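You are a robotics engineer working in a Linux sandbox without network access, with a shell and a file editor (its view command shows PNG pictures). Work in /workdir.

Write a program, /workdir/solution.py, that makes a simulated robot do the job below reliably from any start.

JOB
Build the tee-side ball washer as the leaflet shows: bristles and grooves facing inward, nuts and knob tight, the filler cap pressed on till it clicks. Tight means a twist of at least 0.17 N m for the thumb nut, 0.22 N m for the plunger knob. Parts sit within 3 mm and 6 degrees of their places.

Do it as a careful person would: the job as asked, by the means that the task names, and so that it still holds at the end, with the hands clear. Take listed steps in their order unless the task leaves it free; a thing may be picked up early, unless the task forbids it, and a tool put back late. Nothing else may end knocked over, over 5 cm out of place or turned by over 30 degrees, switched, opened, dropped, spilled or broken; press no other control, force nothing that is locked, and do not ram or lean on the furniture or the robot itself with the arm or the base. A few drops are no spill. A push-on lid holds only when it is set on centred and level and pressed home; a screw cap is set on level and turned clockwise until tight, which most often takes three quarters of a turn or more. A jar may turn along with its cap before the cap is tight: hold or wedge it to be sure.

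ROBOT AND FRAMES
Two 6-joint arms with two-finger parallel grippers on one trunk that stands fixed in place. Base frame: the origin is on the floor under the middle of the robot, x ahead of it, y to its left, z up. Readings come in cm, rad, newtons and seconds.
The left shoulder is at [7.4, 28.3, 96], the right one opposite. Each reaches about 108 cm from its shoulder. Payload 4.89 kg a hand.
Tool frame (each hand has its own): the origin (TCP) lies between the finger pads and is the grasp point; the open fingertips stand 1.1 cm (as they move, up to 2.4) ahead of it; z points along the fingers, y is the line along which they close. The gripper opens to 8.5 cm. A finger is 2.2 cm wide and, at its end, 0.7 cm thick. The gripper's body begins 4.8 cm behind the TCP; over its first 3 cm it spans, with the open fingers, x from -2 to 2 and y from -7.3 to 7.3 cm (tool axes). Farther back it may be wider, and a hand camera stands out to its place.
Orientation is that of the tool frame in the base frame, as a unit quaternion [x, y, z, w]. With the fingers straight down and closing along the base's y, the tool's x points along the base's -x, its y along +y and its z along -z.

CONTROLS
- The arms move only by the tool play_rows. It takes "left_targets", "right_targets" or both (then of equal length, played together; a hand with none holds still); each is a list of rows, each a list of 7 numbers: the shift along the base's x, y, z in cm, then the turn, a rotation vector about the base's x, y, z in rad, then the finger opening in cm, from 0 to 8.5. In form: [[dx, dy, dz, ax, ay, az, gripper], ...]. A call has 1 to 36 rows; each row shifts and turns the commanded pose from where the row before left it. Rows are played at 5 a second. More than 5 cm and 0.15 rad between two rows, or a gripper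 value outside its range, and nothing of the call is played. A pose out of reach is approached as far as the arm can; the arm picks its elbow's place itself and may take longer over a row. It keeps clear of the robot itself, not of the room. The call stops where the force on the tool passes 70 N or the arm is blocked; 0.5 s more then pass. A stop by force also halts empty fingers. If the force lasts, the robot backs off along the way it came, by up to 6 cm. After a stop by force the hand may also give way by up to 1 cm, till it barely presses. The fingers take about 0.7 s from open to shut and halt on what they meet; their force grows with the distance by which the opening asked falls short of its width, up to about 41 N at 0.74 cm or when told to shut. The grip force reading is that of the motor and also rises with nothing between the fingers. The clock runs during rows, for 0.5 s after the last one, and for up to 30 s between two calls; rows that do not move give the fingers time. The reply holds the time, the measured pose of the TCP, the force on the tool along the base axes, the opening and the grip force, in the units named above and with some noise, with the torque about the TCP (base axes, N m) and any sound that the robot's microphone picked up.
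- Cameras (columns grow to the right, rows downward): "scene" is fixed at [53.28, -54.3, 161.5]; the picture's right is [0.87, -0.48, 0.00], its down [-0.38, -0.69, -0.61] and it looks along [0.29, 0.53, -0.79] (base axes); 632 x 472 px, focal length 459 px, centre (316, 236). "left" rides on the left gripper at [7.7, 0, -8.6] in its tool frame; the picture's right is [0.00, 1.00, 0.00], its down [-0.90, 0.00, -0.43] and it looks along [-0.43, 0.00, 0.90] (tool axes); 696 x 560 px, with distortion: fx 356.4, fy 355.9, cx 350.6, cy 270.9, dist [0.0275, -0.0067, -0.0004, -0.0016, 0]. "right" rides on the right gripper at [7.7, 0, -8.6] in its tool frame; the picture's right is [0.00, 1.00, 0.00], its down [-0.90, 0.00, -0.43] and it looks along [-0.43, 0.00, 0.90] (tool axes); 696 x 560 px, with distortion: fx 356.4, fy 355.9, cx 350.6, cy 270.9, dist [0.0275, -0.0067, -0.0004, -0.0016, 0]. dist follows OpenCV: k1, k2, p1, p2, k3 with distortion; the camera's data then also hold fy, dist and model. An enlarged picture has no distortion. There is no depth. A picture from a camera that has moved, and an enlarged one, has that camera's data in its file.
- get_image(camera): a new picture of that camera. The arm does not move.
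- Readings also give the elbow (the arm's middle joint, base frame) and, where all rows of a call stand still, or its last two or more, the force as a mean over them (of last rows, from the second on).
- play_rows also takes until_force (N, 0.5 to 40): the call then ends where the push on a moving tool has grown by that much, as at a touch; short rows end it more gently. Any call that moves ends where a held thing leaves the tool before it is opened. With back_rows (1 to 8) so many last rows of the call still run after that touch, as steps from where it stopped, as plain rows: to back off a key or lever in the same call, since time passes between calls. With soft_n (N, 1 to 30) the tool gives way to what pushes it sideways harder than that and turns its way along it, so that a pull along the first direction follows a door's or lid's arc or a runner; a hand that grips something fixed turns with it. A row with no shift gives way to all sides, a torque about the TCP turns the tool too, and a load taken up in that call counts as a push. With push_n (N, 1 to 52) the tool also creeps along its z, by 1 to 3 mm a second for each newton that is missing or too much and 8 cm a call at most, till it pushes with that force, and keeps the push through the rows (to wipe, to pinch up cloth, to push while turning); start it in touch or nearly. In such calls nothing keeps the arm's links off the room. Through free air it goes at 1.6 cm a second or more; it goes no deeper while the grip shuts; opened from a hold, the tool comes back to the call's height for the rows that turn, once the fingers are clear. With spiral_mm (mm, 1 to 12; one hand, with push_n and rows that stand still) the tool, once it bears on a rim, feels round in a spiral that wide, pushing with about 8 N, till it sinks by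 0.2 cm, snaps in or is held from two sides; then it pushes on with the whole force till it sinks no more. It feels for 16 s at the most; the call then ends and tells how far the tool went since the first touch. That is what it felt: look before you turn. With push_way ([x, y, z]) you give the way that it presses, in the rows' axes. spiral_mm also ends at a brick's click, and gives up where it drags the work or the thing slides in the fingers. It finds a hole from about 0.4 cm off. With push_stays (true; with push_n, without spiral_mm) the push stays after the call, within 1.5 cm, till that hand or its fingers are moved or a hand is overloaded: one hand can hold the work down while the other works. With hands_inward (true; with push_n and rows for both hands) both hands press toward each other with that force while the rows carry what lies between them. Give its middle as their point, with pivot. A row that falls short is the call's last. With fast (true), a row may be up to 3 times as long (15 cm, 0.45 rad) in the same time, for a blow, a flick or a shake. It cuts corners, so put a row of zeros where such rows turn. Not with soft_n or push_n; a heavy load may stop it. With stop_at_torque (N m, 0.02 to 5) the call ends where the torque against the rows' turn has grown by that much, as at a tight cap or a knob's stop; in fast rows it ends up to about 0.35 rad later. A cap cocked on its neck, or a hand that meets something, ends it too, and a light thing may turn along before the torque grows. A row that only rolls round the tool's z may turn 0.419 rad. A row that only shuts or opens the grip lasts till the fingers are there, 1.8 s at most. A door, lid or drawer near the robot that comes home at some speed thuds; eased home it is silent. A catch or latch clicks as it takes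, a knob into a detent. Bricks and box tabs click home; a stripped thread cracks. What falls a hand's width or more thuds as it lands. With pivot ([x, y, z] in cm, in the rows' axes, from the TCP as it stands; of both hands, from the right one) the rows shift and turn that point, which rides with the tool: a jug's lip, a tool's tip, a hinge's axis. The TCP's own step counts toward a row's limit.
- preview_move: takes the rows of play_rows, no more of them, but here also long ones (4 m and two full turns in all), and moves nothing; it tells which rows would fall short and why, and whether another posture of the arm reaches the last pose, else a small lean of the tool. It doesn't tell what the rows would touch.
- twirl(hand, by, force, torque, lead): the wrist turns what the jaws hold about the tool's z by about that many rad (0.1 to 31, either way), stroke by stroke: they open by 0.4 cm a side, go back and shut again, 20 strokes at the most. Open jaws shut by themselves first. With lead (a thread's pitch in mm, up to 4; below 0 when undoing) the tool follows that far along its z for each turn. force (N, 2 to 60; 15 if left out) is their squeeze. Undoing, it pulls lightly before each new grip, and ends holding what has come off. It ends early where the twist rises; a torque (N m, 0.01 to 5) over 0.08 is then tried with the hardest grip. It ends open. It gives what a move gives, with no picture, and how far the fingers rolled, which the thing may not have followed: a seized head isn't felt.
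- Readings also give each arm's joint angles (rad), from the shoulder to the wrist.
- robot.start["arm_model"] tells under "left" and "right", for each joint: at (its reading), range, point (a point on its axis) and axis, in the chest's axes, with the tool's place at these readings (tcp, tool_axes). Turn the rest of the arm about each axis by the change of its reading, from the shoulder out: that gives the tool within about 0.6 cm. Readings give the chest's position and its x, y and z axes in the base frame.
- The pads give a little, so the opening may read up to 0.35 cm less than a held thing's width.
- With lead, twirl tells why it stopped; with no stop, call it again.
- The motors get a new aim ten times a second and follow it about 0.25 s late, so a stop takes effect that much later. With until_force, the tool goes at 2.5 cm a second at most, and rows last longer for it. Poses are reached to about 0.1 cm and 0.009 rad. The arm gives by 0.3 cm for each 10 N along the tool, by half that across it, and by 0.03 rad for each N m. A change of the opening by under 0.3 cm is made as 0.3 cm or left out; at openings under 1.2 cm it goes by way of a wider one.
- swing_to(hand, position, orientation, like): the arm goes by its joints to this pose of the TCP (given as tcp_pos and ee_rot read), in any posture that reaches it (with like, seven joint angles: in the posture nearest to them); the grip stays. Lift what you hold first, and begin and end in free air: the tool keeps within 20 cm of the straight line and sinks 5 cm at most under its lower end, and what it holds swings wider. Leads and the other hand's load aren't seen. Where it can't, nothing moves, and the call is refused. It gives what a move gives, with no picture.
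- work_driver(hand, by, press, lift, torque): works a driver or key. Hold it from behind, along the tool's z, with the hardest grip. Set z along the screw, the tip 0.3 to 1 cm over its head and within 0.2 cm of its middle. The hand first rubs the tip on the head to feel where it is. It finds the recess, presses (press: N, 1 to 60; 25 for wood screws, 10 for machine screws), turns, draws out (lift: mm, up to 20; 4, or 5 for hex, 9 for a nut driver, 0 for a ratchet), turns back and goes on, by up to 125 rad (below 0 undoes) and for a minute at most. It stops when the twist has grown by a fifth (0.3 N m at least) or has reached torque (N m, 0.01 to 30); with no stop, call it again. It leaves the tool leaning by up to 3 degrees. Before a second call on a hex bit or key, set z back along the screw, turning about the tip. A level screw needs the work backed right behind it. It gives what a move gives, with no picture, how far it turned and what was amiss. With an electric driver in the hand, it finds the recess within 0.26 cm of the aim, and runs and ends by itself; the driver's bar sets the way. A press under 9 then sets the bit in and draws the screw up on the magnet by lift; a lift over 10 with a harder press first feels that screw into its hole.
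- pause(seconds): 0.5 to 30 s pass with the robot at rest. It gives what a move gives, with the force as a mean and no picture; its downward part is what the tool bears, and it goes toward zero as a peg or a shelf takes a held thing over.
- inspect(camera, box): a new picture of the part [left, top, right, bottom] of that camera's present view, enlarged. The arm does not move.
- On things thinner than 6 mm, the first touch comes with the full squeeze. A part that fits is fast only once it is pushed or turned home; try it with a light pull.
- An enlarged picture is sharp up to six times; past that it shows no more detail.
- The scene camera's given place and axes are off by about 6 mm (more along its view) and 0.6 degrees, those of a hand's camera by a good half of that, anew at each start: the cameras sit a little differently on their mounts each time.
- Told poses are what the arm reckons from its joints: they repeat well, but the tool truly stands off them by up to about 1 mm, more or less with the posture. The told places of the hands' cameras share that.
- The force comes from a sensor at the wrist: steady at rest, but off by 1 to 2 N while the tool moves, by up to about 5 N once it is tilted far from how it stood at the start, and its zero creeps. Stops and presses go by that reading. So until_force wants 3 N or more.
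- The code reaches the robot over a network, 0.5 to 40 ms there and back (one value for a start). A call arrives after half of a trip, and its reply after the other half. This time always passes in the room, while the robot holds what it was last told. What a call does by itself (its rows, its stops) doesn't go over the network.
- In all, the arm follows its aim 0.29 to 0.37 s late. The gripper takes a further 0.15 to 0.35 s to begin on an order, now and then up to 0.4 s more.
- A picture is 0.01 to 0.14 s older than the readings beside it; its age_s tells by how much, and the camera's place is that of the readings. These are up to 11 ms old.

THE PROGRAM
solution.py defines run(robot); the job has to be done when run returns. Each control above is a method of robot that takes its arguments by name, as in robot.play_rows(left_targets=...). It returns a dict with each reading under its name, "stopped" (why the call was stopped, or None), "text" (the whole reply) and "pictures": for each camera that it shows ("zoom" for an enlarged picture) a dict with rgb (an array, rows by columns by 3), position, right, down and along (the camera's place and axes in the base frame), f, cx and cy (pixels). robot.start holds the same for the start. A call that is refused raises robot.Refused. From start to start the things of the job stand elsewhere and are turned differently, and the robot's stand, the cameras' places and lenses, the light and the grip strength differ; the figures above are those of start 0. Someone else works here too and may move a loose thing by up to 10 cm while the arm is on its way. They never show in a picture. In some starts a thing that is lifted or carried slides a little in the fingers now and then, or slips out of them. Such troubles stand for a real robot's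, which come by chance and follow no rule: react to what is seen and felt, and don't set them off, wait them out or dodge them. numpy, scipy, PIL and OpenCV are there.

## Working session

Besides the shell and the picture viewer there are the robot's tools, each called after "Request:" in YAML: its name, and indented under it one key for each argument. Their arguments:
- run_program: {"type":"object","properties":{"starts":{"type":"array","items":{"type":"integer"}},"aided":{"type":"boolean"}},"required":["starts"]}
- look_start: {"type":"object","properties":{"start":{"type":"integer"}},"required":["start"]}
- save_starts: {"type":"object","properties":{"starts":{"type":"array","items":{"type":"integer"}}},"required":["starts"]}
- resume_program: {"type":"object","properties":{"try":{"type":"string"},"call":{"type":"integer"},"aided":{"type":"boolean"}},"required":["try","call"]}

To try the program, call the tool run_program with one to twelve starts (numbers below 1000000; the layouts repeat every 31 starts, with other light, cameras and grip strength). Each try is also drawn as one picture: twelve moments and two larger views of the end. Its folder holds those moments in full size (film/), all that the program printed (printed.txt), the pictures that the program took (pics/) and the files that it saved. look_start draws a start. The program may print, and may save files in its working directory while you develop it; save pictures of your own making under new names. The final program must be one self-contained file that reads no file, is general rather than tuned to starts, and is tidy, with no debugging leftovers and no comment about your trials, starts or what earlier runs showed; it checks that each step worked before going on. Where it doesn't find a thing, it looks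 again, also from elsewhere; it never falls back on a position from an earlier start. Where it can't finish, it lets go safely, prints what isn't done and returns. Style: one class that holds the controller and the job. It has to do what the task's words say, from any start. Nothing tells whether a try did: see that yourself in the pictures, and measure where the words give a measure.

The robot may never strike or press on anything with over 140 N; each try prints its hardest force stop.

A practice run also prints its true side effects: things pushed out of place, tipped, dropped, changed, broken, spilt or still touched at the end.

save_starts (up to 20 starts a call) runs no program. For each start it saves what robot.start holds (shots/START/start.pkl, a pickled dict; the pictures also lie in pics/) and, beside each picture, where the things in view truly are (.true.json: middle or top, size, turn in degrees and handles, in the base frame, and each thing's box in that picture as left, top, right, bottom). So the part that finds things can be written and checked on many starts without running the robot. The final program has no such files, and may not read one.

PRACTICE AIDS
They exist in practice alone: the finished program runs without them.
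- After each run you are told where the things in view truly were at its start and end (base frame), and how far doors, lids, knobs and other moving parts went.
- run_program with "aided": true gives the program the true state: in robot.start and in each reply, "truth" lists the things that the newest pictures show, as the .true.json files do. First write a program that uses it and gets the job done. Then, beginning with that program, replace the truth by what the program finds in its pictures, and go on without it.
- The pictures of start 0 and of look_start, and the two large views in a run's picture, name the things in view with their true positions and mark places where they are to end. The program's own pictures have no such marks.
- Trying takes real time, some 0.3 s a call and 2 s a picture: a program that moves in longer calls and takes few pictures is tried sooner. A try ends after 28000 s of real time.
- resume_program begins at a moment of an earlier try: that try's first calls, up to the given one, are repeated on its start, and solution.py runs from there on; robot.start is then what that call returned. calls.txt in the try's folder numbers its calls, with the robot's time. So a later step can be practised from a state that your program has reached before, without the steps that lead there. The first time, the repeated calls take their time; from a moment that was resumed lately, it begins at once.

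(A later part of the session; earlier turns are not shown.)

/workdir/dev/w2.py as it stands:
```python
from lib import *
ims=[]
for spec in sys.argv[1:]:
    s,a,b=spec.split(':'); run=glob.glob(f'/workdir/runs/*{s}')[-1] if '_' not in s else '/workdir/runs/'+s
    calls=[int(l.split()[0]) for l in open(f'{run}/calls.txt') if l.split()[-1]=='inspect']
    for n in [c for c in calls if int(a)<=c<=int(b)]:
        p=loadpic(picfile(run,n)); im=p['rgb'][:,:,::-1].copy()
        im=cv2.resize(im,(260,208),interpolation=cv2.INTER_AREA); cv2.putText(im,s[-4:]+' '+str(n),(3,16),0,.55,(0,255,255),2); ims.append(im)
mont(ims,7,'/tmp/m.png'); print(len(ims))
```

View /tmp/caps.png

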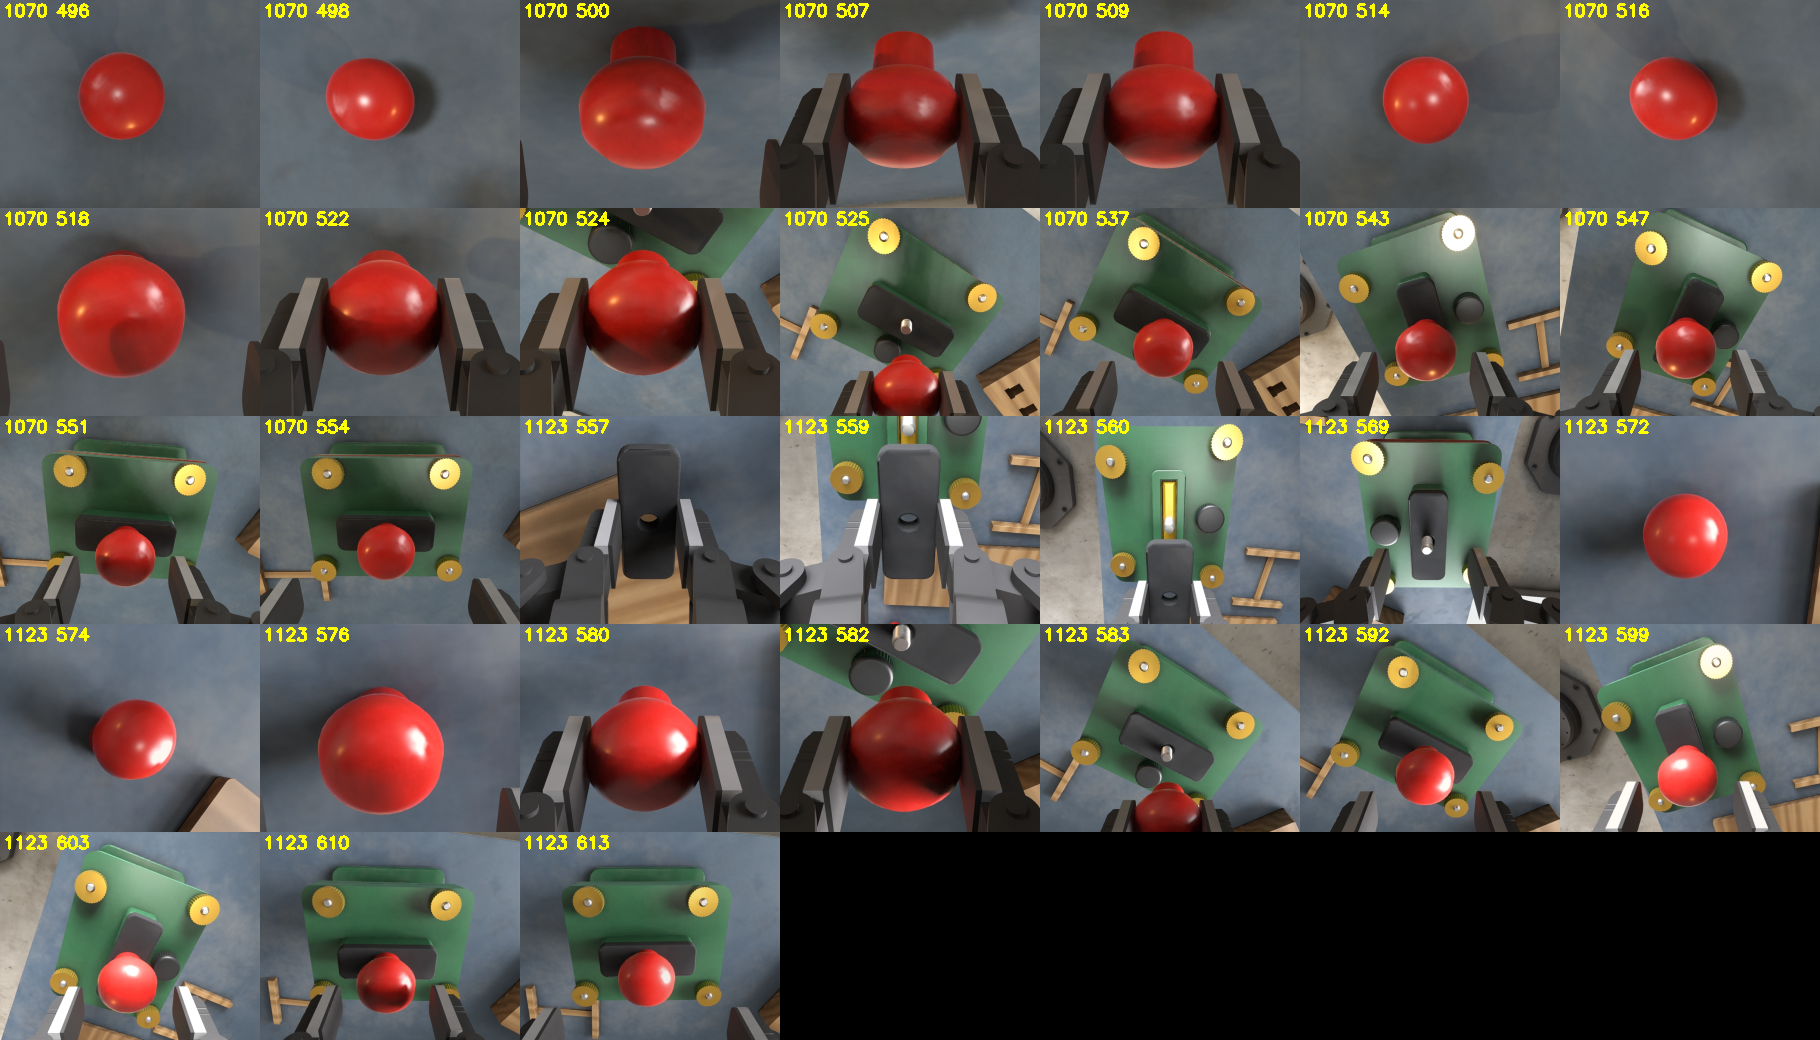

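View /tmp/s1.png

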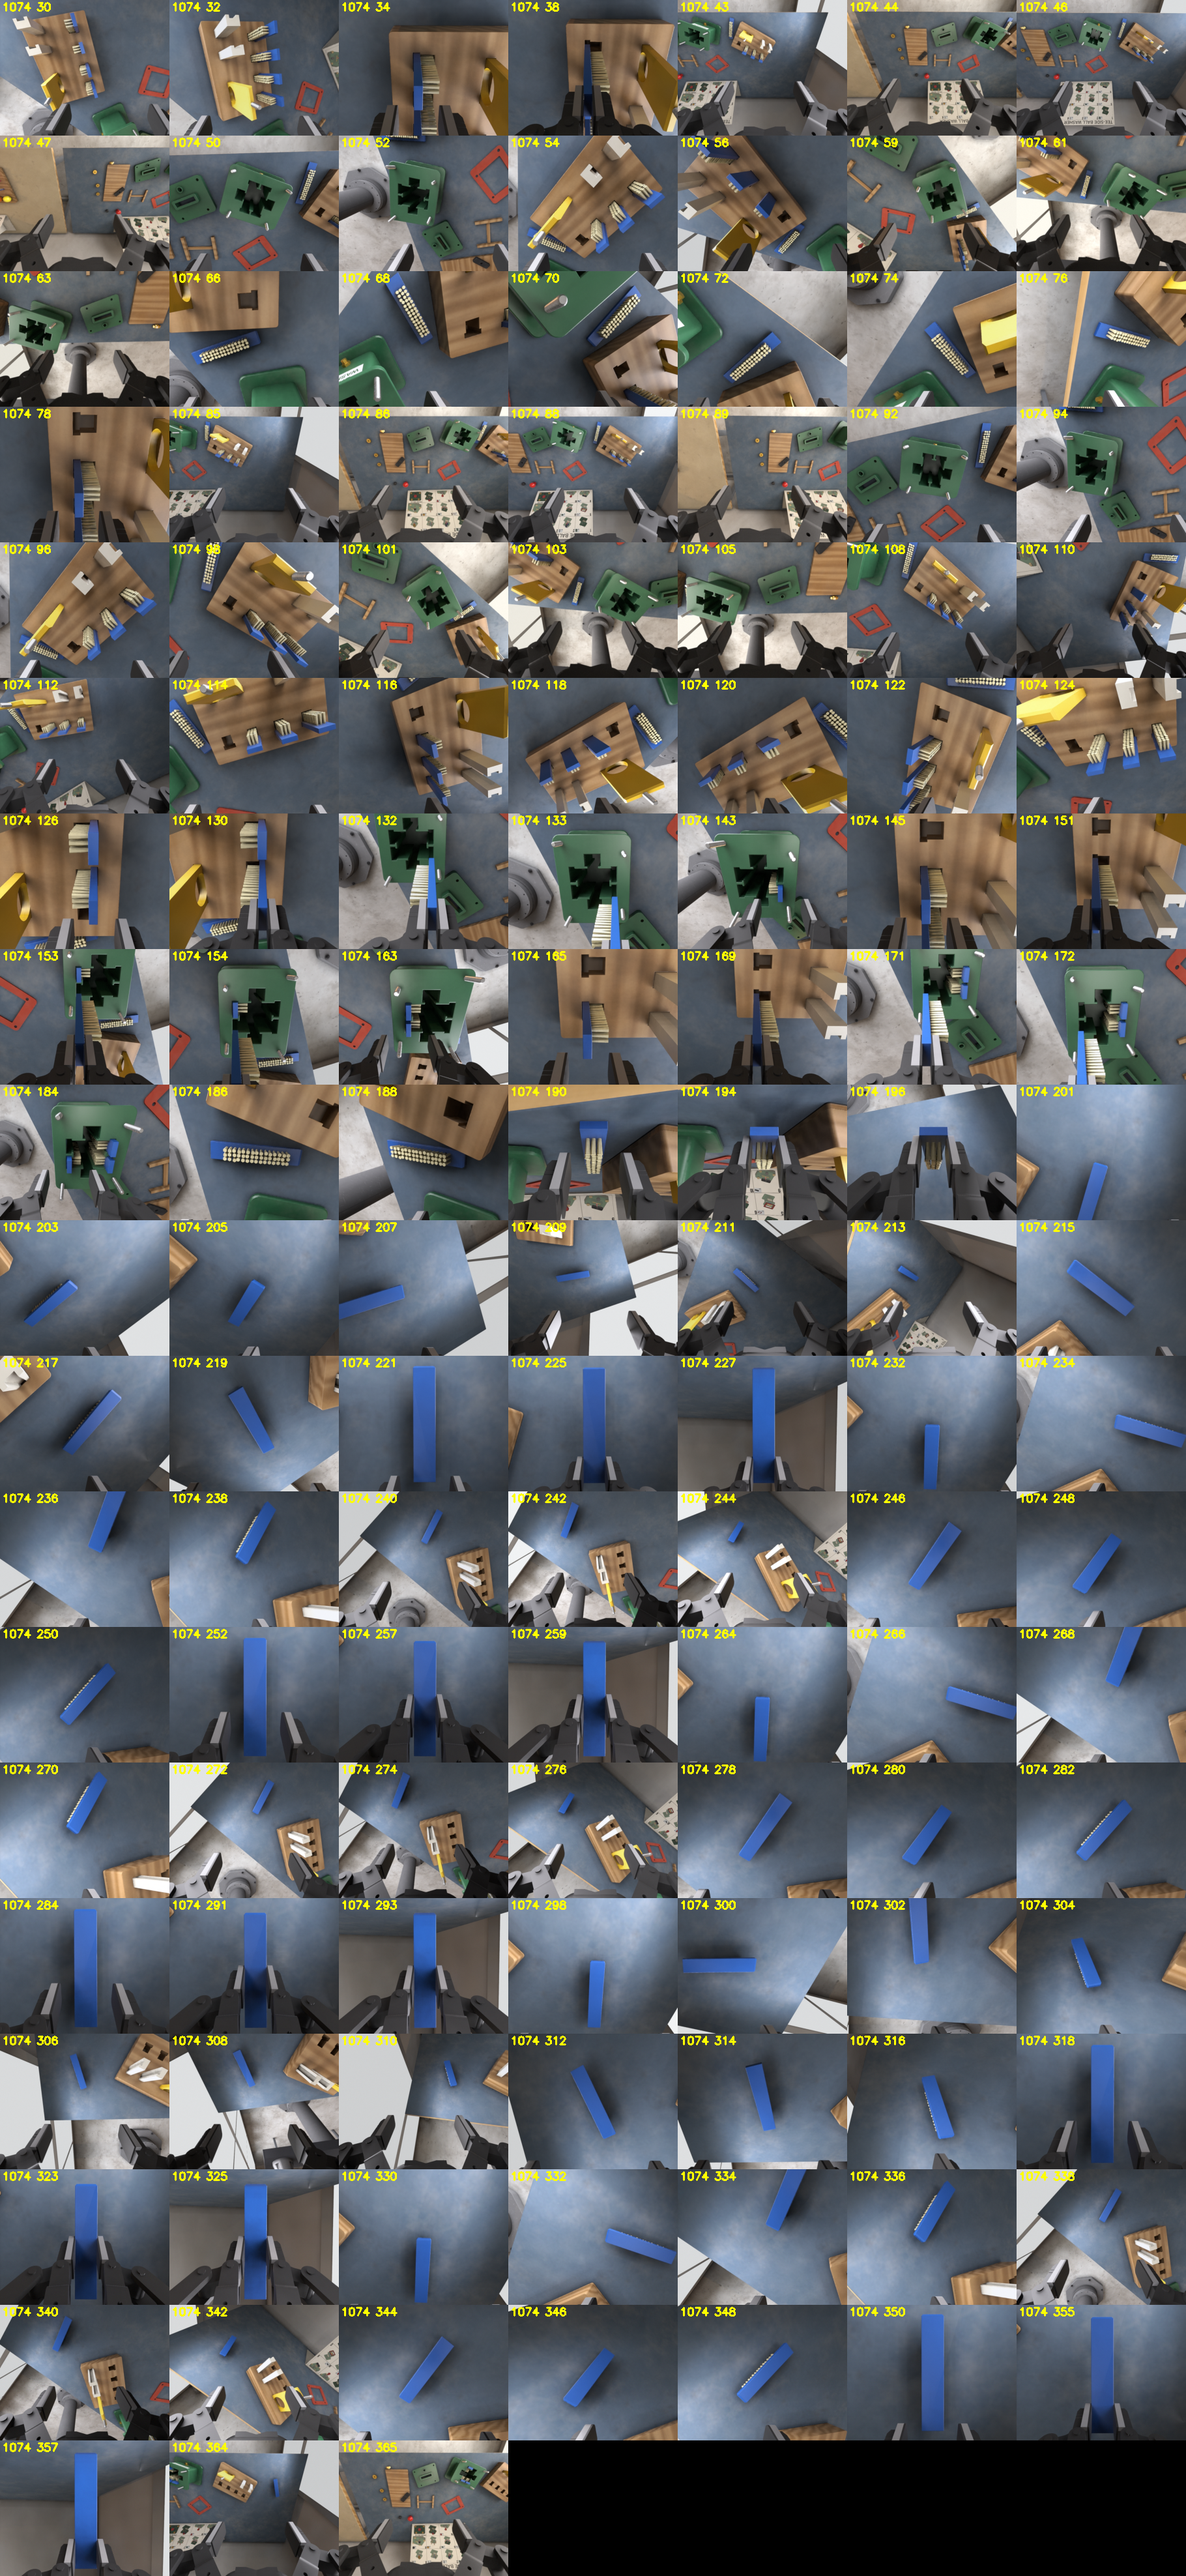

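```bash
cd /workdir && cat src/e_plan.py; sed -n 272,385p src/m_core.py
```

```text
# ---------------------------------------------------------------- grasps

def grasps(kind, T):
    """Tool poses that take a thing from above or aslant, each with its grip and a cost."""
    part, R = PARTS[kind], T[:3, :3]
    for hold in part.grips:
        at, tip = apply(T, hold.at), fingertip(hold.width)
        across = [R @ hold.across]
        if part.round:
            first = unit(np.cross(Z, R[:, 2])) if 3 < angle(R[:, 2], Z) < 177 else R[:, 1]
            across = [pose(turn=R[:, 2] * a)[:3, :3] @ first for a in np.radians(np.arange(0, 180, 15))]
        for y in across:
            if abs(y[2]) > 0.5:
                continue
            down = unit(y * y[2] - Z)
            square = [z for z in (R[:, 2], -R[:, 2]) if z[2] < -0.5 and abs(z @ y) < 0.1]
            slants = [pose(turn=y * a)[:3, :3] @ down for a in np.radians(np.arange(-64, 65, 8))]
            for z in square + [z for z in slants if all(angle(z, other) > 4 for other in square)]:
                G = frame(at, z, y)
                slope, steep = G[2, 0], -z[2]
                height = at[2] - BENCH - 0.07 - abs(y[2]) * (hold.width / 2 + 1.4)
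                asides = [0.0]
                if abs(slope) > 0.2:
                    asides.append(np.sign(slope) * max(0.0, 1.1 - min(height, 1.0) / (abs(slope) + steep)))
                for aside in set(asides):
                    deepest = min(hold.depth, (height - 1.1 * abs(slope) + aside * slope) / steep)
                    for depth in (deepest, deepest - 0.1, deepest - 0.25, deepest - 0.45):
                        if depth < min(0.3 * hold.depth, 0.18):
                            break
                        tool = shifted(G, z * (depth - tip) + G[:3, 0] * aside)
                        cost = hold.cost + angle(z, -Z) / 20 + 2 * (1 - depth / hold.depth) + 0.5 * abs(aside)
                        for half_turn in (0, 180):
                            yield Record(tool=tool @ level(0, 0, 0, half_turn), hold=hold, cost=cost, aside=aside)


def forms(kind, T, step=15):
    """The poses that count as the same as T."""
    part, middle = PARTS[kind], MODELS[kind].middle
    if part.round:
        return [T @ level(0, 0, 0, degrees) for degrees in range(0, 360, step)]
    return [T] + [T @ turned(np.eye(4), turn, middle) for turn in part.alike]


def gripped(kind, T, hold):
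    """A thing's pose in the tool frame once the pads have centred and squared it."""
    at, across = apply(T, hold.at), T[:3, :3] @ hold.across
    if PARTS[kind].round:
        across = unit(Y - T[:3, 2] * T[1, 2])
    return shifted(turned(T, swing(across, Y * np.sign(across[1])), at), -Y * at[1])


def set_down_attitudes(kind, T, across):
    """The attitudes in which a held thing can be set down, each with a cost: upright is best."""
    part, axis = PARTS[kind], T[:3, 2]
    ups = [(Z, 0.0)] + [(-Z, 0.0 if any(abs(turn[2]) < 0.1 for turn in part.alike) else 14.0)]
    if part.round:
        sideways, rise = T[:3, :3].T @ unit(np.cross(across, axis)), part.rests[1][2, 2]
        ups += [(side * sideways * np.sqrt(1 - rise ** 2) + Z * rise, 6.0 if axis[2] < -0.5 else 12.0)
                for side in (1, -1)]
    elif part.lean > 50:
        edge = part.rests[-2][2, :3]
        ups = [(up, cost + 3.0) for up, cost in ups if not cost] + [(edge, 13.0), (edge * (-1, 1, 1), 13.0)]
    if len(part.rests) > 1 and not part.round:
        ups += [(Y, 12.0), (-Y, 12.0)]
    for up, cost in ups:
        yield turned(T, swing(T[:3, :3] @ up, Z), T[:3, 3]), cost


def handy(hand, kind, rest, cloud):
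    """Whether a thing that is to lie on its side could be taken again, aslant from its top end."""
    if abs(rest[2, 2]) > 0.5:
        return True
    top = unit(rest[:3, 2] * (1, 1, 0))
    G = frame(apply(rest, PARTS[kind].grips[0].at) + 2 * (top + Z), -Z - 1.15 * top, np.cross(Z, top))
    return any(reaches(hand, T, 4.0) and clearance(hand, T, gripper_boxes(4.5), cloud)[0] > 0.8
               for T in (G, G @ level(0, 0, 0, 180)))


def jaw_room(hand, T, width, cloud, margins=(2.0, 1.2, 0.7)):
    """The best opening for fingers that stand around a thing, and what the lack of room costs; None if too tight."""
    best = None
    for margin in margins:
        opening = min(WIDE, width + margin)
        room, over_bench = clearance(hand, T, gripper_boxes(opening), cloud, 1.0)
        cost = 6 * max(0.0, 0.5 - room) + 0.4 * (margins[0] - margin)
        if room > 0.1 and over_bench > 0.04 and (best is None or cost < best.cost):
            best = Record(opening=opening, cost=cost)
        if room > 0.5:
            break
    return best


def way_in(hand, G, width, rise, cloud, rest):
    """The opening with which a hand can come to a grasp and lift from it, and its cost; None if it can't."""
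    behind = [shifted(G, -back * G[:3, 2]) for back in (5, 2.5, 9)]
    lifted = shifted(G, Z * rise)
    if not all(reaches(hand, T, 0.4) for T in (G, lifted, behind[0])):
        return None
    jaws = jaw_room(hand, G, width, cloud)
    if jaws and all(clearance(hand, T, gripper_boxes(opening), rest, 1.0)[0] > 0.1
                    for T, opening in [(lifted, width)] + [(T, jaws.opening) for T in behind]):
        return jaws
    return None


def picks(hands, thing, cloud, rest, failed, further_cost):
    """The best way to take a thing, unlike those that failed; further_cost plans what follows, within a budget."""
    best, rise = None, 5.0 if thing.state == 'racked' else 2.5
    options = list(grasps(thing.kind, thing.pose))
    for grasp in options:
        grasp.cost += 2.0 * sum(np.linalg.norm((T - grasp.tool)[:3, 3]) < 1.0 and (T * grasp.tool)[:3, :3].sum() > 2.85
                                for T in failed)
    for grasp in sorted(options, key=lambda grasp: grasp.cost):
        if best and grasp.cost > best.cost - 0.3:
            break
        G = grasp.tool
        for hand in hands:
            jaws = way_in(hand, G, grasp.hold.width, rise, cloud, rest)
            if jaws:
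                in_hand = gripped(thing.kind, inverse(G) @ thing.pose, grasp.hold)
                cost = grasp.cost + 0.15 * abs(roll_of(hand, G)) + jaws.cost
                further = further_cost(hand, in_hand, grasp, best.cost - 0.1 - cost if best else 99)
                if further and (best is None or cost + further.cost < best.cost):
                    best = Record(hand=hand, tool=G, hold=grasp.hold, opening=jaws.opening, rise=rise,
                                  cost=cost + further.cost)
    return best


def dragging(hands, thing, cloud, area):
    """The best way to draw a thing into the open with the shut fingers pressed on it."""
    shape, boxes = MODELS[thing.kind], gripper_boxes(0)
    own, middle = apply(thing.pose, shape.cloud), apply(thing.pose, shape.middle)
    at = own[np.argmax(own[:, 2] - np.linalg.norm((own - middle)[:, :2], axis=1))]
    high = cloud[cloud[:, 2] > own[:, 2].min() + 0.3]

    def room(shift):
        return box_distance(apply(inverse(shifted(thing.pose, shift)), high), shape.middle, shape.half)

    tools = []
    for lean in np.radians((0, 15, 30, 45)):
        for heading in range(0, 360, 30):
            for roll in range(0, 360, 90) if lean else (0,):
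                R = level(0, 0, 0, heading) @ pose(turn=Y * (np.pi - lean)) @ level(0, 0, 0, roll)
                edge = np.r_[-np.sign(R[2, :2].round(2)) * (1.1, 0.7), fingertip(0)]
                tools.append(shifted(R, at - apply(R, edge)))
    ways = [level(0, 0, 0, heading)[:3, 0] * length for heading in range(0, 360, 20) for length in (4, 8)]
    least = min(room(0), 0.8) - 0.15
    for way in sorted(ways, key=lambda way: 0.03 * (middle + way)[0] - min(room(way), 7)):
        if area[tuple(place_cell(middle + way))] and all(room(way * s) > least for s in np.linspace(0.1, 1, 10)):
            for G in tools:
                poses = [shifted(G, way * s) for s in (0, 0.5, 1)] + [shifted(G, -4 * G[:3, 2])]
                for hand in hands:
                    if all(reaches(hand, T, 0.4) and min(clearance(hand, T, boxes, cloud)) > 0.25 for T in poses):
                        return Record(hand=hand, tool=G, way=way)
    return None


def placing(hand, kind, in_hand, hold, seat, cloud, budget=99, slack=4):
    """The best way to put a held part on its seat: the part's pose, and the height at which to let go."""
    part, best = PARTS[kind], None
    above = BENCH + part.entry - seat[2, 3] + 2.5
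    for form in forms(kind, seat):
        P = form @ inverse(in_hand)
        lean = angle(P[:3, 2], -Z)
        if lean > part.lean + slack:
            continue
        cost = lean / 12 + 0.3 * abs(roll_of(hand, P))
        if cost > budget or not reaches(hand, shifted(P, Z * above), 0.2):
            continue
        for height in np.arange(0, part.drop + 0.01, 0.25):
            jaws = jaw_room(hand, shifted(P, Z * height), hold.width, cloud, (0.7,))
            if jaws and cost + jaws.cost + height < budget:
                budget = cost + jaws.cost + height
                best = Record(seat=form, height=height, cost=budget)
            if cost + height > budget - 0.25:
                break
    return best


def parking(hand, kind, in_hand, hold, T, spots, cloud, budget=99):
    """The best way to set a held thing, now at T, down on one of the spots."""
    best = None
    for attitude, attitude_cost in set_down_attitudes(kind, T, (T @ inverse(in_hand))[:3, 1]):
        P = resting(kind, attitude, hand.base) @ inverse(in_hand)
        lift = max(0.0, 0.08 - clearance(hand, P, gripper_boxes(hold.width), cloud[:0])[1])
        if P[2, 2] > -0.35 or lift > 1.0:
            continue
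        rests = [resting(kind, level(0, 0, 0, degrees) @ attitude, np.zeros(2)) for degrees in range(0, 360, 30)]
        for spot, spot_cost in spots:
            far = np.linalg.norm(spot - hand.base[:2])
            least = attitude_cost + spot_cost + 10 * lift + 0.15 * max(0.0, far - 72) * (attitude_cost > 0)
            if least > budget - 0.2 or far > 89 + 20 * np.hypot(*P[:2, 2]):
                continue
            for rest in (shifted(rest, (*spot, 0)) for rest in rests):
                tool = shifted(rest, Z * lift) @ inverse(in_hand)
                cost = least + 0.2 * abs(roll_of(hand, tool))
                if cost < budget - 0.05 and reaches(hand, shifted(tool, Z * 5), 1.0) and handy(hand, kind, rest, cloud):
                    rooms = (jaw_room(hand, shifted(tool, Z * h), hold.width, cloud, (1.2,)) for h in (0, 5, 10))
                    if all(jaws and jaws.cost < 0.5 for jaws in rooms):
                        best, budget = Record(rest=rest, lift=lift, cost=cost), cost
    return best


def footprint(T, to, margin):
    """The part of the bench that the tub sweeps when it is drawn to a place, with a margin at that end."""
    start, end = (apply(T, ring(oblong(7.5 + m, 6.0 + m, 1.0 + m), 0))[:, :2] for m in (0.6, margin))
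    way = to - T[:2, 3]
    cells = place_cell(np.r_[start + unit(way) * 1.2, end + way])[:, ::-1]
    return cv2.fillConvexPoly(np.zeros(CELLS, np.uint8), cv2.convexHull(cells.astype(np.int32)), 1) > 0
        """Finds the loose parts in the wide views."""
        self.things = [thing for thing in self.things if thing.state != 'loose']
        self.see_bench(views)
        area = morph(self.bench.top, cv2.MORPH_ERODE, 1.0)
        for kind in ('cover', 'gasket', 'paddle', 'strip', 'rail', 'knob', 'bumper', 'cap', 'nut'):
            wanted = self.missing(kind)
            if wanted <= 0:
                continue
            ranked, others = [], self.others()
            for score, T in sightings(views, kind, area, others)[:wanted + 2]:
                result = recognise(views, kind, T, 0.8, others, ('flat',))
                at = apply(T, MODELS[kind].middle)
                missed = sum(k == kind and np.linalg.norm((at - p)[:2]) < 1.5 for k, p in self.misses)
                if result:
                    score, T = score + 0.5 * result.overlap, result.pose
                if score > 0.25:
                    ranked.append((score - 0.2 * missed, T))
            for _, T in sorted(ranked, key=lambda item: -item[0])[:wanted]:
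                self.add(kind, T, 'loose')

    def nearer_hand(self, at):
        return min(self.hands, key=lambda hand: np.linalg.norm((at - hand.base)[:2]) - 6 * (hand is self.right))

    def locate(self, thing):
        """Measures a loose thing from near by; tells whether it is there."""
        shape, others = MODELS[thing.kind], self.others(thing)
        at = apply(thing.pose, shape.middle)
        if thing.state == 'astray':
            homes = [stand.pose @ T for stand, places in ((self.block, RACKED), (self.tub, STEPS))
                     for kind, T in places if kind == thing.kind]
            views = self.close_views(self.nearer_hand(at), at, 1.2 * shape.radius + 3, 3, [thing])
            result = recognise(views, thing.kind, thing.pose, 1.5 + 0.2 * shape.radius, others,
                               ('flat', 'leaning', 'tumbled'),
                               [T for T in homes if np.linalg.norm((T[:3, 3] - at)[:2]) < 3])
        else:
            views = []
            for _ in range(2):
                views = self.close_views(self.nearer_hand(at), at, shape.radius + 2.5, 2, [thing], views)
                result = recognise(views, thing.kind, thing.pose, 1.6, others, ('flat', 'leaning'), [thing.pose])
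                if result:
                    break
        if result is None or any(other.kind == thing.kind and other.state in ('fitted', 'racked') and np.linalg.norm(
                apply(other.pose, shape.middle) - apply(result.pose, shape.middle)) < 1.0 for other in others):
            return False
        thing.pose = settled(thing.kind, result.pose)
        return True

    def hunt(self, kind, place):
        """Seeks a thing that may lie anyhow, and on anything, around a place; None if it isn't there."""
        at, others = np.r_[place[:2], BENCH + 4], self.others()
        views = self.close_views(self.nearer_hand(at), at, 22, 3)
        seats = [seat for k, seat in STEPS if k == kind and not any(thing.seat is seat for thing in others)]
        points = [apply(self.tub.pose @ seat, MODELS[kind].middle) for seat in seats
                  if np.median([colour_share(view, kind, self.tub.pose @ seat, others) for view in views]) > 0.6]
        for point in (glimpses(views, kind, at, morph(self.bench.top, cv2.MORPH_DILATE, 8.0), others)[:2] + points):
            thing = self.add(kind, pose(point - MODELS[kind].middle), 'astray')
            if self.locate(thing):
                for seat in seats:
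                    off = inverse(self.tub.pose @ seat) @ thing.pose
                    if np.hypot(*off[:2, 3]) < 0.4 and any(angle(T[:3, 2], Z) < 6 and T[0, 0] > 0.9
                                                           for T in forms(kind, off)):
                        thing.state, thing.seat = 'fitted', seat
                return thing
            self.forget(thing)
        return None

    def missing(self, kind):
        """How many things of a kind are not accounted for."""
        return sum(k == kind for k, _ in STEPS) - sum(thing.kind == kind for thing in self.things)

    def find(self, kind):
        """A thing of this kind that is still to be fitted, with its pose measured."""
        for places in ((), [self.tub.pose[:3, 3]], [self.block.pose[:3, 3]], ()):
            for thing in [t for state in ('astray', 'racked', 'loose') for t in self.things
                          if t.kind == kind and t.state == state]:
                if thing.state == 'racked' or self.locate(thing):
                    return thing
                self.misses.append((kind, apply(thing.pose, MODELS[kind].middle)))
                self.forget(thing)
                places = [self.misses[-1][1], *places]
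            for place in places:
                thing = self.hunt(kind, place)
                if thing:
                    return thing
            self.take_stock(self.wide_views())
        raise RuntimeError(f'the {PARTS[kind].name} is not to be seen')

    def get_bearings(self):
        """Finds the tub and the brush block, sets the cameras right and finds the other parts."""
        for _ in range(3):
            views = self.wide_views()
            tub = self.standing(views, 'tub')
            rack = None if tub is None else self.standing(views, 'rack', [Record(kind='tub', pose=tub)])
            if rack is not None:
                break
        else:
            raise RuntimeError('the tub or the brush block is not to be seen')
        self.things = []
        self.tub = self.add('tub', tub, 'standing')
        self.block = block = self.add('rack', rack, 'standing')
        self.see_bench(views)
        for hand in self.hands[::-1]:
            self.calibrate(hand)
        at = apply(rack, (0, 0, 9))
        close = self.close_views(self.nearer_hand(at), at, 14, without=[block])
        starts = [rack, self.standing(views, 'rack', [self.tub]), self.standing(close, 'rack', [self.tub])]
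        seen = max((fit(close, 'rack', T, ON_BENCH, (0.8, 0.6, 0.4, 0.3, 0.2, 0.12), [self.tub])
                    for T in starts if T is not None), key=lambda result: result.evidence)
        if seen.found < 0.55:
            raise RuntimeError('the brush block does not show clearly')
        block.kind, block.pose = 'block', seen.pose
        for kind, T in RACKED:
            self.add(kind, seen.pose @ T, 'racked')
        self.take_stock(views)
```

```bash
cd /workdir/dev && grep -l parking *.py; for f in w15.py w16.py w17.py; do echo "== $f"; head -60 $f; done; cat lib.py; grep -n "def resting" -A14 ../src/c_find.py; grep -n "def settled" -A16 ../src/c_find.py; nproc
```

```text
solution_035.py
solution_043.py
solution_044.py
solution_051.py
tail.py
v14.py
v19.py
w14.py
w15.py
w16.py
== w15.py
from lib import *
def world(run_):
    run_='/workdir/runs/'+run_
    n=[l.split()[0][1:] for l in open(run_+'/log.txt') if 'SAVED near' in l][0]
    w=Washer.__new__(Washer); w.__dict__.update(pickle.load(open(f'{run_}/state_{n}.pkl','rb'))[0]); return w
def plan(w,thing,seat):
    kind=thing.kind; rest=w.cloud([thing]); how='fit'
    p=picks(w.hands,thing,w.cloud(),rest,[],lambda hand,in_hand,grasp,budget: None if PARTS[kind].round and grasp.aside else placing(hand,kind,in_hand,grasp.hold,w.tub.pose@seat,rest,budget))
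    if not p:
        spots=w.free_spots(thing); how='park'
        p=picks(w.hands,thing,w.cloud(),rest,[],lambda hand,in_hand,grasp,budget: parking(hand,kind,in_hand,grasp.hold,thing.pose,spots,rest,budget))
    return how,p
if __name__=='__main__':
    w=world('033_start1040')
    print([(t.kind,t.pose[:2,3].round()) for t in w.things if t.state!='racked'])
    for k in (2,0):
      for yaw in (0,90,180,270):
        thing=w.add('strip',resting('strip',level(0,0,0,yaw)@PARTS['strip'].rests[k],np.array([88.,12])),'loose')
        t=time.process_time(); how,p=plan(w,thing,STEPS[0][1])
        G=list(grasps('strip',thing.pose))
        print(k,yaw,thing.pose[:3,2].round(1),[sum(g.hold is h for g in G) for h in PARTS['strip'].grips],how,p and f'{p.hand.name} {angle(p.tool[:3,2],-Z):.0f} {p.hold.at} {p.cost:.1f}',f'{time.process_time()-t:.0f}s',flush=True); w.forget(thing)
== w16.py
from w15 import *
runs=[d.split('/')[-1] for d in sorted(glob.glob('/workdir/runs/03[23]_*'))]
kinds=['strip','rail','strip','paddle','nut','knob','cap','bumper','cover','gasket']
def case(seed):
    rng=np.random.default_rng(seed); name=runs[rng.integers(len(runs))]; w=world(name); kind=kinds[seed%10]
    step=rng.choice([k for k,s in enumerate(STEPS) if s[0]==kind])
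    for k,(kd,seat) in enumerate(STEPS[:step+1]):
        t=next((t for t in w.things if t.kind==kd and t.state!='fitted'),None)
        if t is not None: w.forget(t)
        if k<step: w.add(kd,w.tub.pose@seat,'fitted').seat=seat
    cloud=w.cloud(); area=morph(w.bench.top,cv2.MORPH_ERODE,6.0); shape=MODELS[kind]
    while True:
        at=w.tub.pose[:2,3]+rng.normal(size=2)*(11,18); rests=PARTS[kind].rests
        r=rng.integers(len(rests)-(PARTS[kind].lean>50))
        T=resting(kind,level(0,0,0,rng.uniform(0,360))@rests[r],at)
        if area[tuple(place_cell(np.r_[at,0]))] and box_distance(apply(inverse(T),cloud),shape.middle,shape.half)>0.2 and min(np.linalg.norm(at-s.pose[:2,3]) for s in (w.tub,w.block))>8: break
    return w,w.add(kind,T,'loose'),STEPS[step][1],f'{seed} {name[-4:]} {kind} r{r} {at.round(0)}'
def solve(w,thing,seat):
    out=[]; kind=thing.kind
    for _ in range(6):
        how,p=plan(w,thing,seat)
        if p and how=='fit': return out+['FIT']
        if p:
            in_hand=gripped(kind,inverse(p.tool)@thing.pose,p.hold)
            way=parking(p.hand,kind,in_hand,p.hold,shifted(p.tool,Z*2.5)@in_hand,w.free_spots(thing),w.cloud([thing]))
            if way is None: return out+['NOPLACE']
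            thing.pose=way.rest; out.append(f'park{angle(way.rest[:3,2],Z):.0f}')
        else:
            d=dragging(w.hands,thing,w.cloud([thing]),morph(w.bench.top,cv2.MORPH_ERODE,14.0))
            if d is None: return out+['STUCK']
            thing.pose=shifted(thing.pose,d.way); out.append('drag')
    return out+['LOOP']
if __name__=='__main__':
    for seed in eval(sys.argv[1]):
        w,thing,seat,txt=case(seed); t=time.process_time(); print(txt,*solve(w,thing,seat),f'{time.process_time()-t:.0f}s',flush=True)
== w17.py
from lib import *
TUB={'043_start1056':(75.2,2.0,14,-167),'043_start1087':(75,1.7,13,-168),'043_start1092':(68.7,7.7,93,-88),'043_start1095':(68.7,7.9,-59,123),'043_start1098':(72.9,2,124,125),'043_start1115':(73.2,4.3,-127,-129),'043_start1107':(76.7,2.6,148,149),'043_start1104':(71.1,4.4,-50,-48),'043_start1102':(70.5,4.6,-9,-8),'043_start1086':(69.4,5.7,146,147),'043_start1108':(72.4,3.5,56,-126),'043_start1111':(70.3,6.4,-19,163),
'044_start1111':(71.2,7.5,-33,44),'044_start1085':(72.2,4.6,164,-16),'044_start1088':(70.4,5.9,122,-59),'044_start1089':(69.1,7.5,99,98),'044_start1090':(71.7,3.9,-29,-28),'044_start1091':(75,1.8,-11,-9),'044_start1093':(70.8,-4.6,88,-92),'044_start1096':(72.5,4.2,-114,-116),'044_start1097':(68.3,6,-71,-72),'044_start1099':(70.9,-4,-91,-93),'044_start1100':(69,7.9,-77,103)}
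def rebuild(name):
    run_='/workdir/runs/'+name; st=pickle.load(open(f'/workdir/shots/{int(name[9:])%31}/start.pkl','rb'))
    class R: start=st; Refused=KeyError
    w=Washer(R); files=sorted(glob.glob(f'{run_}/pics/*_zoom.png'),key=lambda f:int(f.split('/')[-1].split('_')[0]))
    def view(f,mount,op):
        v=make_view(loadpic(f),mount); v.hidden=[([convex(c) for c in gripper_boxes(op).corners[5:]],v.told@inverse(CAMERA),0.06)]; return v
    V=survey_set(run_)
    for k,h in enumerate(w.hands): h.mount.bench=V[k].mount.bench
    w.tub=w.add('tub',np.eye(4),'standing'); it=iter(files[4:14])
    w.travel=w.viewpoint=lambda *a,**k:None; w.look=lambda hand,*a: view(next(it),hand.mount,8.5)
    for h in w.hands[::-1]: w.calibrate(h)
    del w.travel,w.viewpoint,w.look
    x,y,yaw,_=TUB[name]; w.tub.pose=level(x,y,BENCH,yaw); w.covered=True
    for kind,seat in STEPS: w.add(kind,w.tub.pose@seat,'fitted').seat=seat
    return w,files,view
if __name__=='__main__':
  for name in [n for n in TUB if n[-4:] in '1087 1056 1115 1098 1100 1093']:
    w,files,view=rebuild(name); out=[]
    pickle.dump({k:v for k,v in w.__dict__.items() if k not in('robot','reading','mishaps')},open(f'/tmp/end_{name}.pkl','wb'))
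    for f in files[-3:]:
        v=view(f,w.left.mount,5.3); w.look=lambda *a: v; b=w.fitted('bumper'); t=time.process_time()
        try:
            s=w.skew(w.right,b); r=fit([v],'bumper',b.pose,(0.1,0.1,1e-3,1e-4,1e-4,0.1),FINE,w.others(b))
            out.append(f"{s:6.1f} f{r.found:.2f} n{r.count} c{colour_share(v,'bumper',b.pose,w.others(b)):.2f}")
        except RuntimeError as e: out.append(str(e))
    print(name[2:3],name[-4:],'true',(TUB[name][3]-TUB[name][2]+90)%180-90,'|'.join(out),f'{time.process_time()-t:.0f}s',flush=True)
import glob,json,sys,time,pickle
src=''.join(open(f).read() for f in sorted(glob.glob(__import__('os').environ.get('SRC','/workdir/src')+'/[a-y]_*.py')))
exec(compile(src,'main','exec'))
np.set_printoptions(precision=3,suppress=True,linewidth=170)
def loadpic(png):
    j=json.load(open(png[:-4]+'.json')); j['rgb']=cv2.imread(png)[:,:,::-1].copy(); return j
def overlay(view,items,k=1,others=()):
    im=cv2.resize(view.levels[0].astype(np.uint8)[:,:,::-1],None,fx=k,fy=k,interpolation=cv2.INTER_CUBIC)
    for kind,T in items:
        e,o=visible_edges(view,kind,T,others)
        for u,oo in zip((project(view,apply(T,e[:,0]))+.5)*k-.5,o):
            cv2.circle(im,(int(u[0]*16),int(u[1]*16)),18,(255,0,255) if oo else (255,255,0),-1,cv2.LINE_AA,4)
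    return im
def mont(ims,cols,name,scale=1):
    ims=[cv2.resize(i,None,fx=scale,fy=scale,interpolation=cv2.INTER_AREA if scale<1 else cv2.INTER_CUBIC) for i in ims]
    h=max(i.shape[0] for i in ims);w=max(i.shape[1] for i in ims)
    M=np.zeros((((len(ims)+cols-1)//cols)*h,cols*w,3),np.uint8)
    for k,i in enumerate(ims): M[(k//cols)*h:(k//cols)*h+i.shape[0],(k%cols)*w:(k%cols)*w+i.shape[1]]=i
    cv2.imwrite(name,M)
def truth(s):
    seen={}
    for c in ['scene','left','right']:
        for t in json.load(open(f'/workdir/shots/{s%31}/pics/000_{c}.true.json'))['things']:
            seen.setdefault((t['name'],tuple(t['centre'])),t)
    return list(seen.values())
def ps(T): return f"{T[:3,3]} yaw {yaw_of(T):.2f} tilt {angle(T[:3,2],Z):.2f}"
CC=dict(green=(0,200,0),red=(0,0,255),brass=(0,255,255),black=(255,0,255),wood=(30,70,140),white=(255,255,255),blue=(255,128,0),bench=(70,70,70))
def classimg(v):
    c=colours_of(v); return np.clip(sum(c[k][...,None]*np.array(x) for k,x in CC.items()),0,255).astype(np.uint8)
KIND={'washer tub':'tub','lid gasket':'gasket','washer cover':'cover','splash bumper':'bumper','thumb nut':'nut','plunger knob':'knob','ball paddle':'paddle','guide rail':'rail','brush strip':'strip','filler cap':'cap'}
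def survey_set(run):
    M=[Record(error=np.eye(4)),Record(error=np.eye(4))]
    V=[make_view(loadpic(f),M[i%2]) for i,f in enumerate(sorted(glob.glob(f'{run}/pics/*zoom.png'))[:4])]
    for v in V: v.hidden=[([convex(c) for c in gripper_boxes(8.5).corners[5:]],v.told@inverse(CAMERA),0.06)]
    for k in (0,1): M[k].bench=np.mean([bench_colour(v) for v in V[k::2]],0)
    return V
def getview(run,n,mount,hidden):
    v=make_view(loadpic(f'{run}/pics/{n:03d}_zoom.png'),mount); v.hidden=hidden; v.n=n; return v
def getrec(f):
    run=f.rsplit('/',1)[0]; vs,kind,T,a,k,r=pickle.load(open(f,'rb'))
    return [getview(run,*x) for x in vs],kind,T,a,k,r
def crop(im,view,kind,T,k=1,m=1.25):
    uv=(project(view,apply(T,MODELS[kind].corners))+.5)*k; c=(uv.min(0)+uv.max(0))/2; r=(uv.max(0)-uv.min(0)).max()/2*m
    return cv2.warpAffine(im,np.c_[np.eye(2)*r/160,c-r],(320,320),flags=cv2.INTER_LINEAR|cv2.WARP_INVERSE_MAP)
def tile(view,kind,T,others=(),size=320,m=1.25):
    uv=project(view,apply(T,MODELS[kind].corners)); c=(uv.min(0)+uv.max(0))/2; r=(uv.max(0)-uv.min(0)).max()/2*m; k=size/2/r
    im=cv2.warpAffine(view.levels[0].astype(np.uint8)[:,:,::-1],np.c_[np.eye(2)/k,c-r],(size,size),flags=cv2.INTER_CUBIC|cv2.WARP_INVERSE_MAP)
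    e,o=visible_edges(view,kind,T,others)
    for u,oo in zip((project(view,apply(T,e[:,0]))-c+r)*k,o): cv2.circle(im,(int(u[0]*16),int(u[1]*16)),14,(255,0,255) if oo else (255,255,0),-1,cv2.LINE_AA,4)
    cv2.putText(im,f'{getattr(view,"n","")} {kind}',(3,14),0,.5,(255,255,255)); return im
def fs(r): return 'None' if r is None else f"{ps(r.pose)} found {r.found:.2f} n {r.count} ev {r.evidence:.2f} ov {getattr(r,'overlap',0):.2f}"
def picfile(run,n):
    calls=[int(l.split()[0]) for l in open(f'{run}/calls.txt') if l.split()[-1]=='inspect']
    fs_=sorted(glob.glob(f'{run}/pics/*_zoom.png'),key=lambda f:int(f.split('/')[-1].split('_')[0]))
    return fs_[calls.index(n)-len(calls)]
def getview(run,n,mount,hidden):
    v=make_view(loadpic(picfile(run,n)),mount); v.hidden=hidden; v.n=n; return v
147:def resting(kind, rotation, at):
148-    """The pose of a thing that lies on the bench, turned so, with its middle over a place."""
149-    shape = MODELS[kind]
150-    T = pose(turn=rotation[:3, :3])
151-    return shifted(T, np.r_[at[:2] - apply(T, shape.middle)[:2], BENCH - apply(T, shape.corners)[:, 2].min()])
152-
153-
154-def sightings(views, kind, area, others=()):
155-    """Likely poses of a kind of thing in the wide views, each with a score, the best first."""
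156-    part, shape = PARTS[kind], MODELS[kind]
157-    plan = plan_map(views, part.colour, BENCH + part.seen_at, others)
158-    size = int((shape.radius + 1.5) / CELL)
159-    best, poses, which = np.full(CELLS, -1, np.float32), [], np.zeros(CELLS, int)
160-    for degrees in [0] if part.round else range(0, 360 if kind == 'rack' else 180, 6):
161-        poses.append(resting(kind, level(0, 0, 0, degrees) @ part.rests[0], np.zeros(2)))
306:def settled(kind, T):
307-    """A measured pose, made exact where the thing lies flat on the bench or on the board."""
308-    shape = MODELS[kind]
309-    up = max((*T[:3, :3].T, *-T[:3, :3].T), key=lambda axis: axis[2])
310-    flat = turned(T, swing(up, Z), apply(T, shape.middle))
311-    height = apply(flat, shape.corners)[:, 2].min() - BENCH
312-    if np.radians(angle(up, Z)) * shape.radius < 0.16 and (abs(height) < 0.33 or abs(height - 1) < 0.22):
313-        return shifted(flat, Z * (round(height) - height))
314-    return T
315-
316-
317-def apart(kind, A, B):
318-    """The angle between two attitudes of a thing, not counting turns that leave its outline alike."""
319-    part = PARTS[kind]
320-    twins = [B[:3, :3] @ pose(turn=twin)[:3, :3] for twin in (*part.twins, *part.alike)]
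321-    if part.round:
322-        return min(angle(A[:3, 2], R[:, 2]) for R in twins)
2
```

```bash
cd /workdir/dev && python w2.py 051_start1074:595:740 && python -c "
import cv2; im=cv2.imread('/tmp/m.png'); cv2.imwrite('/tmp/s2.png',cv2.resize(im,None,fx=0.65,fy=0.65,interpolation=cv2.INTER_AREA))"
```

```text
44
```

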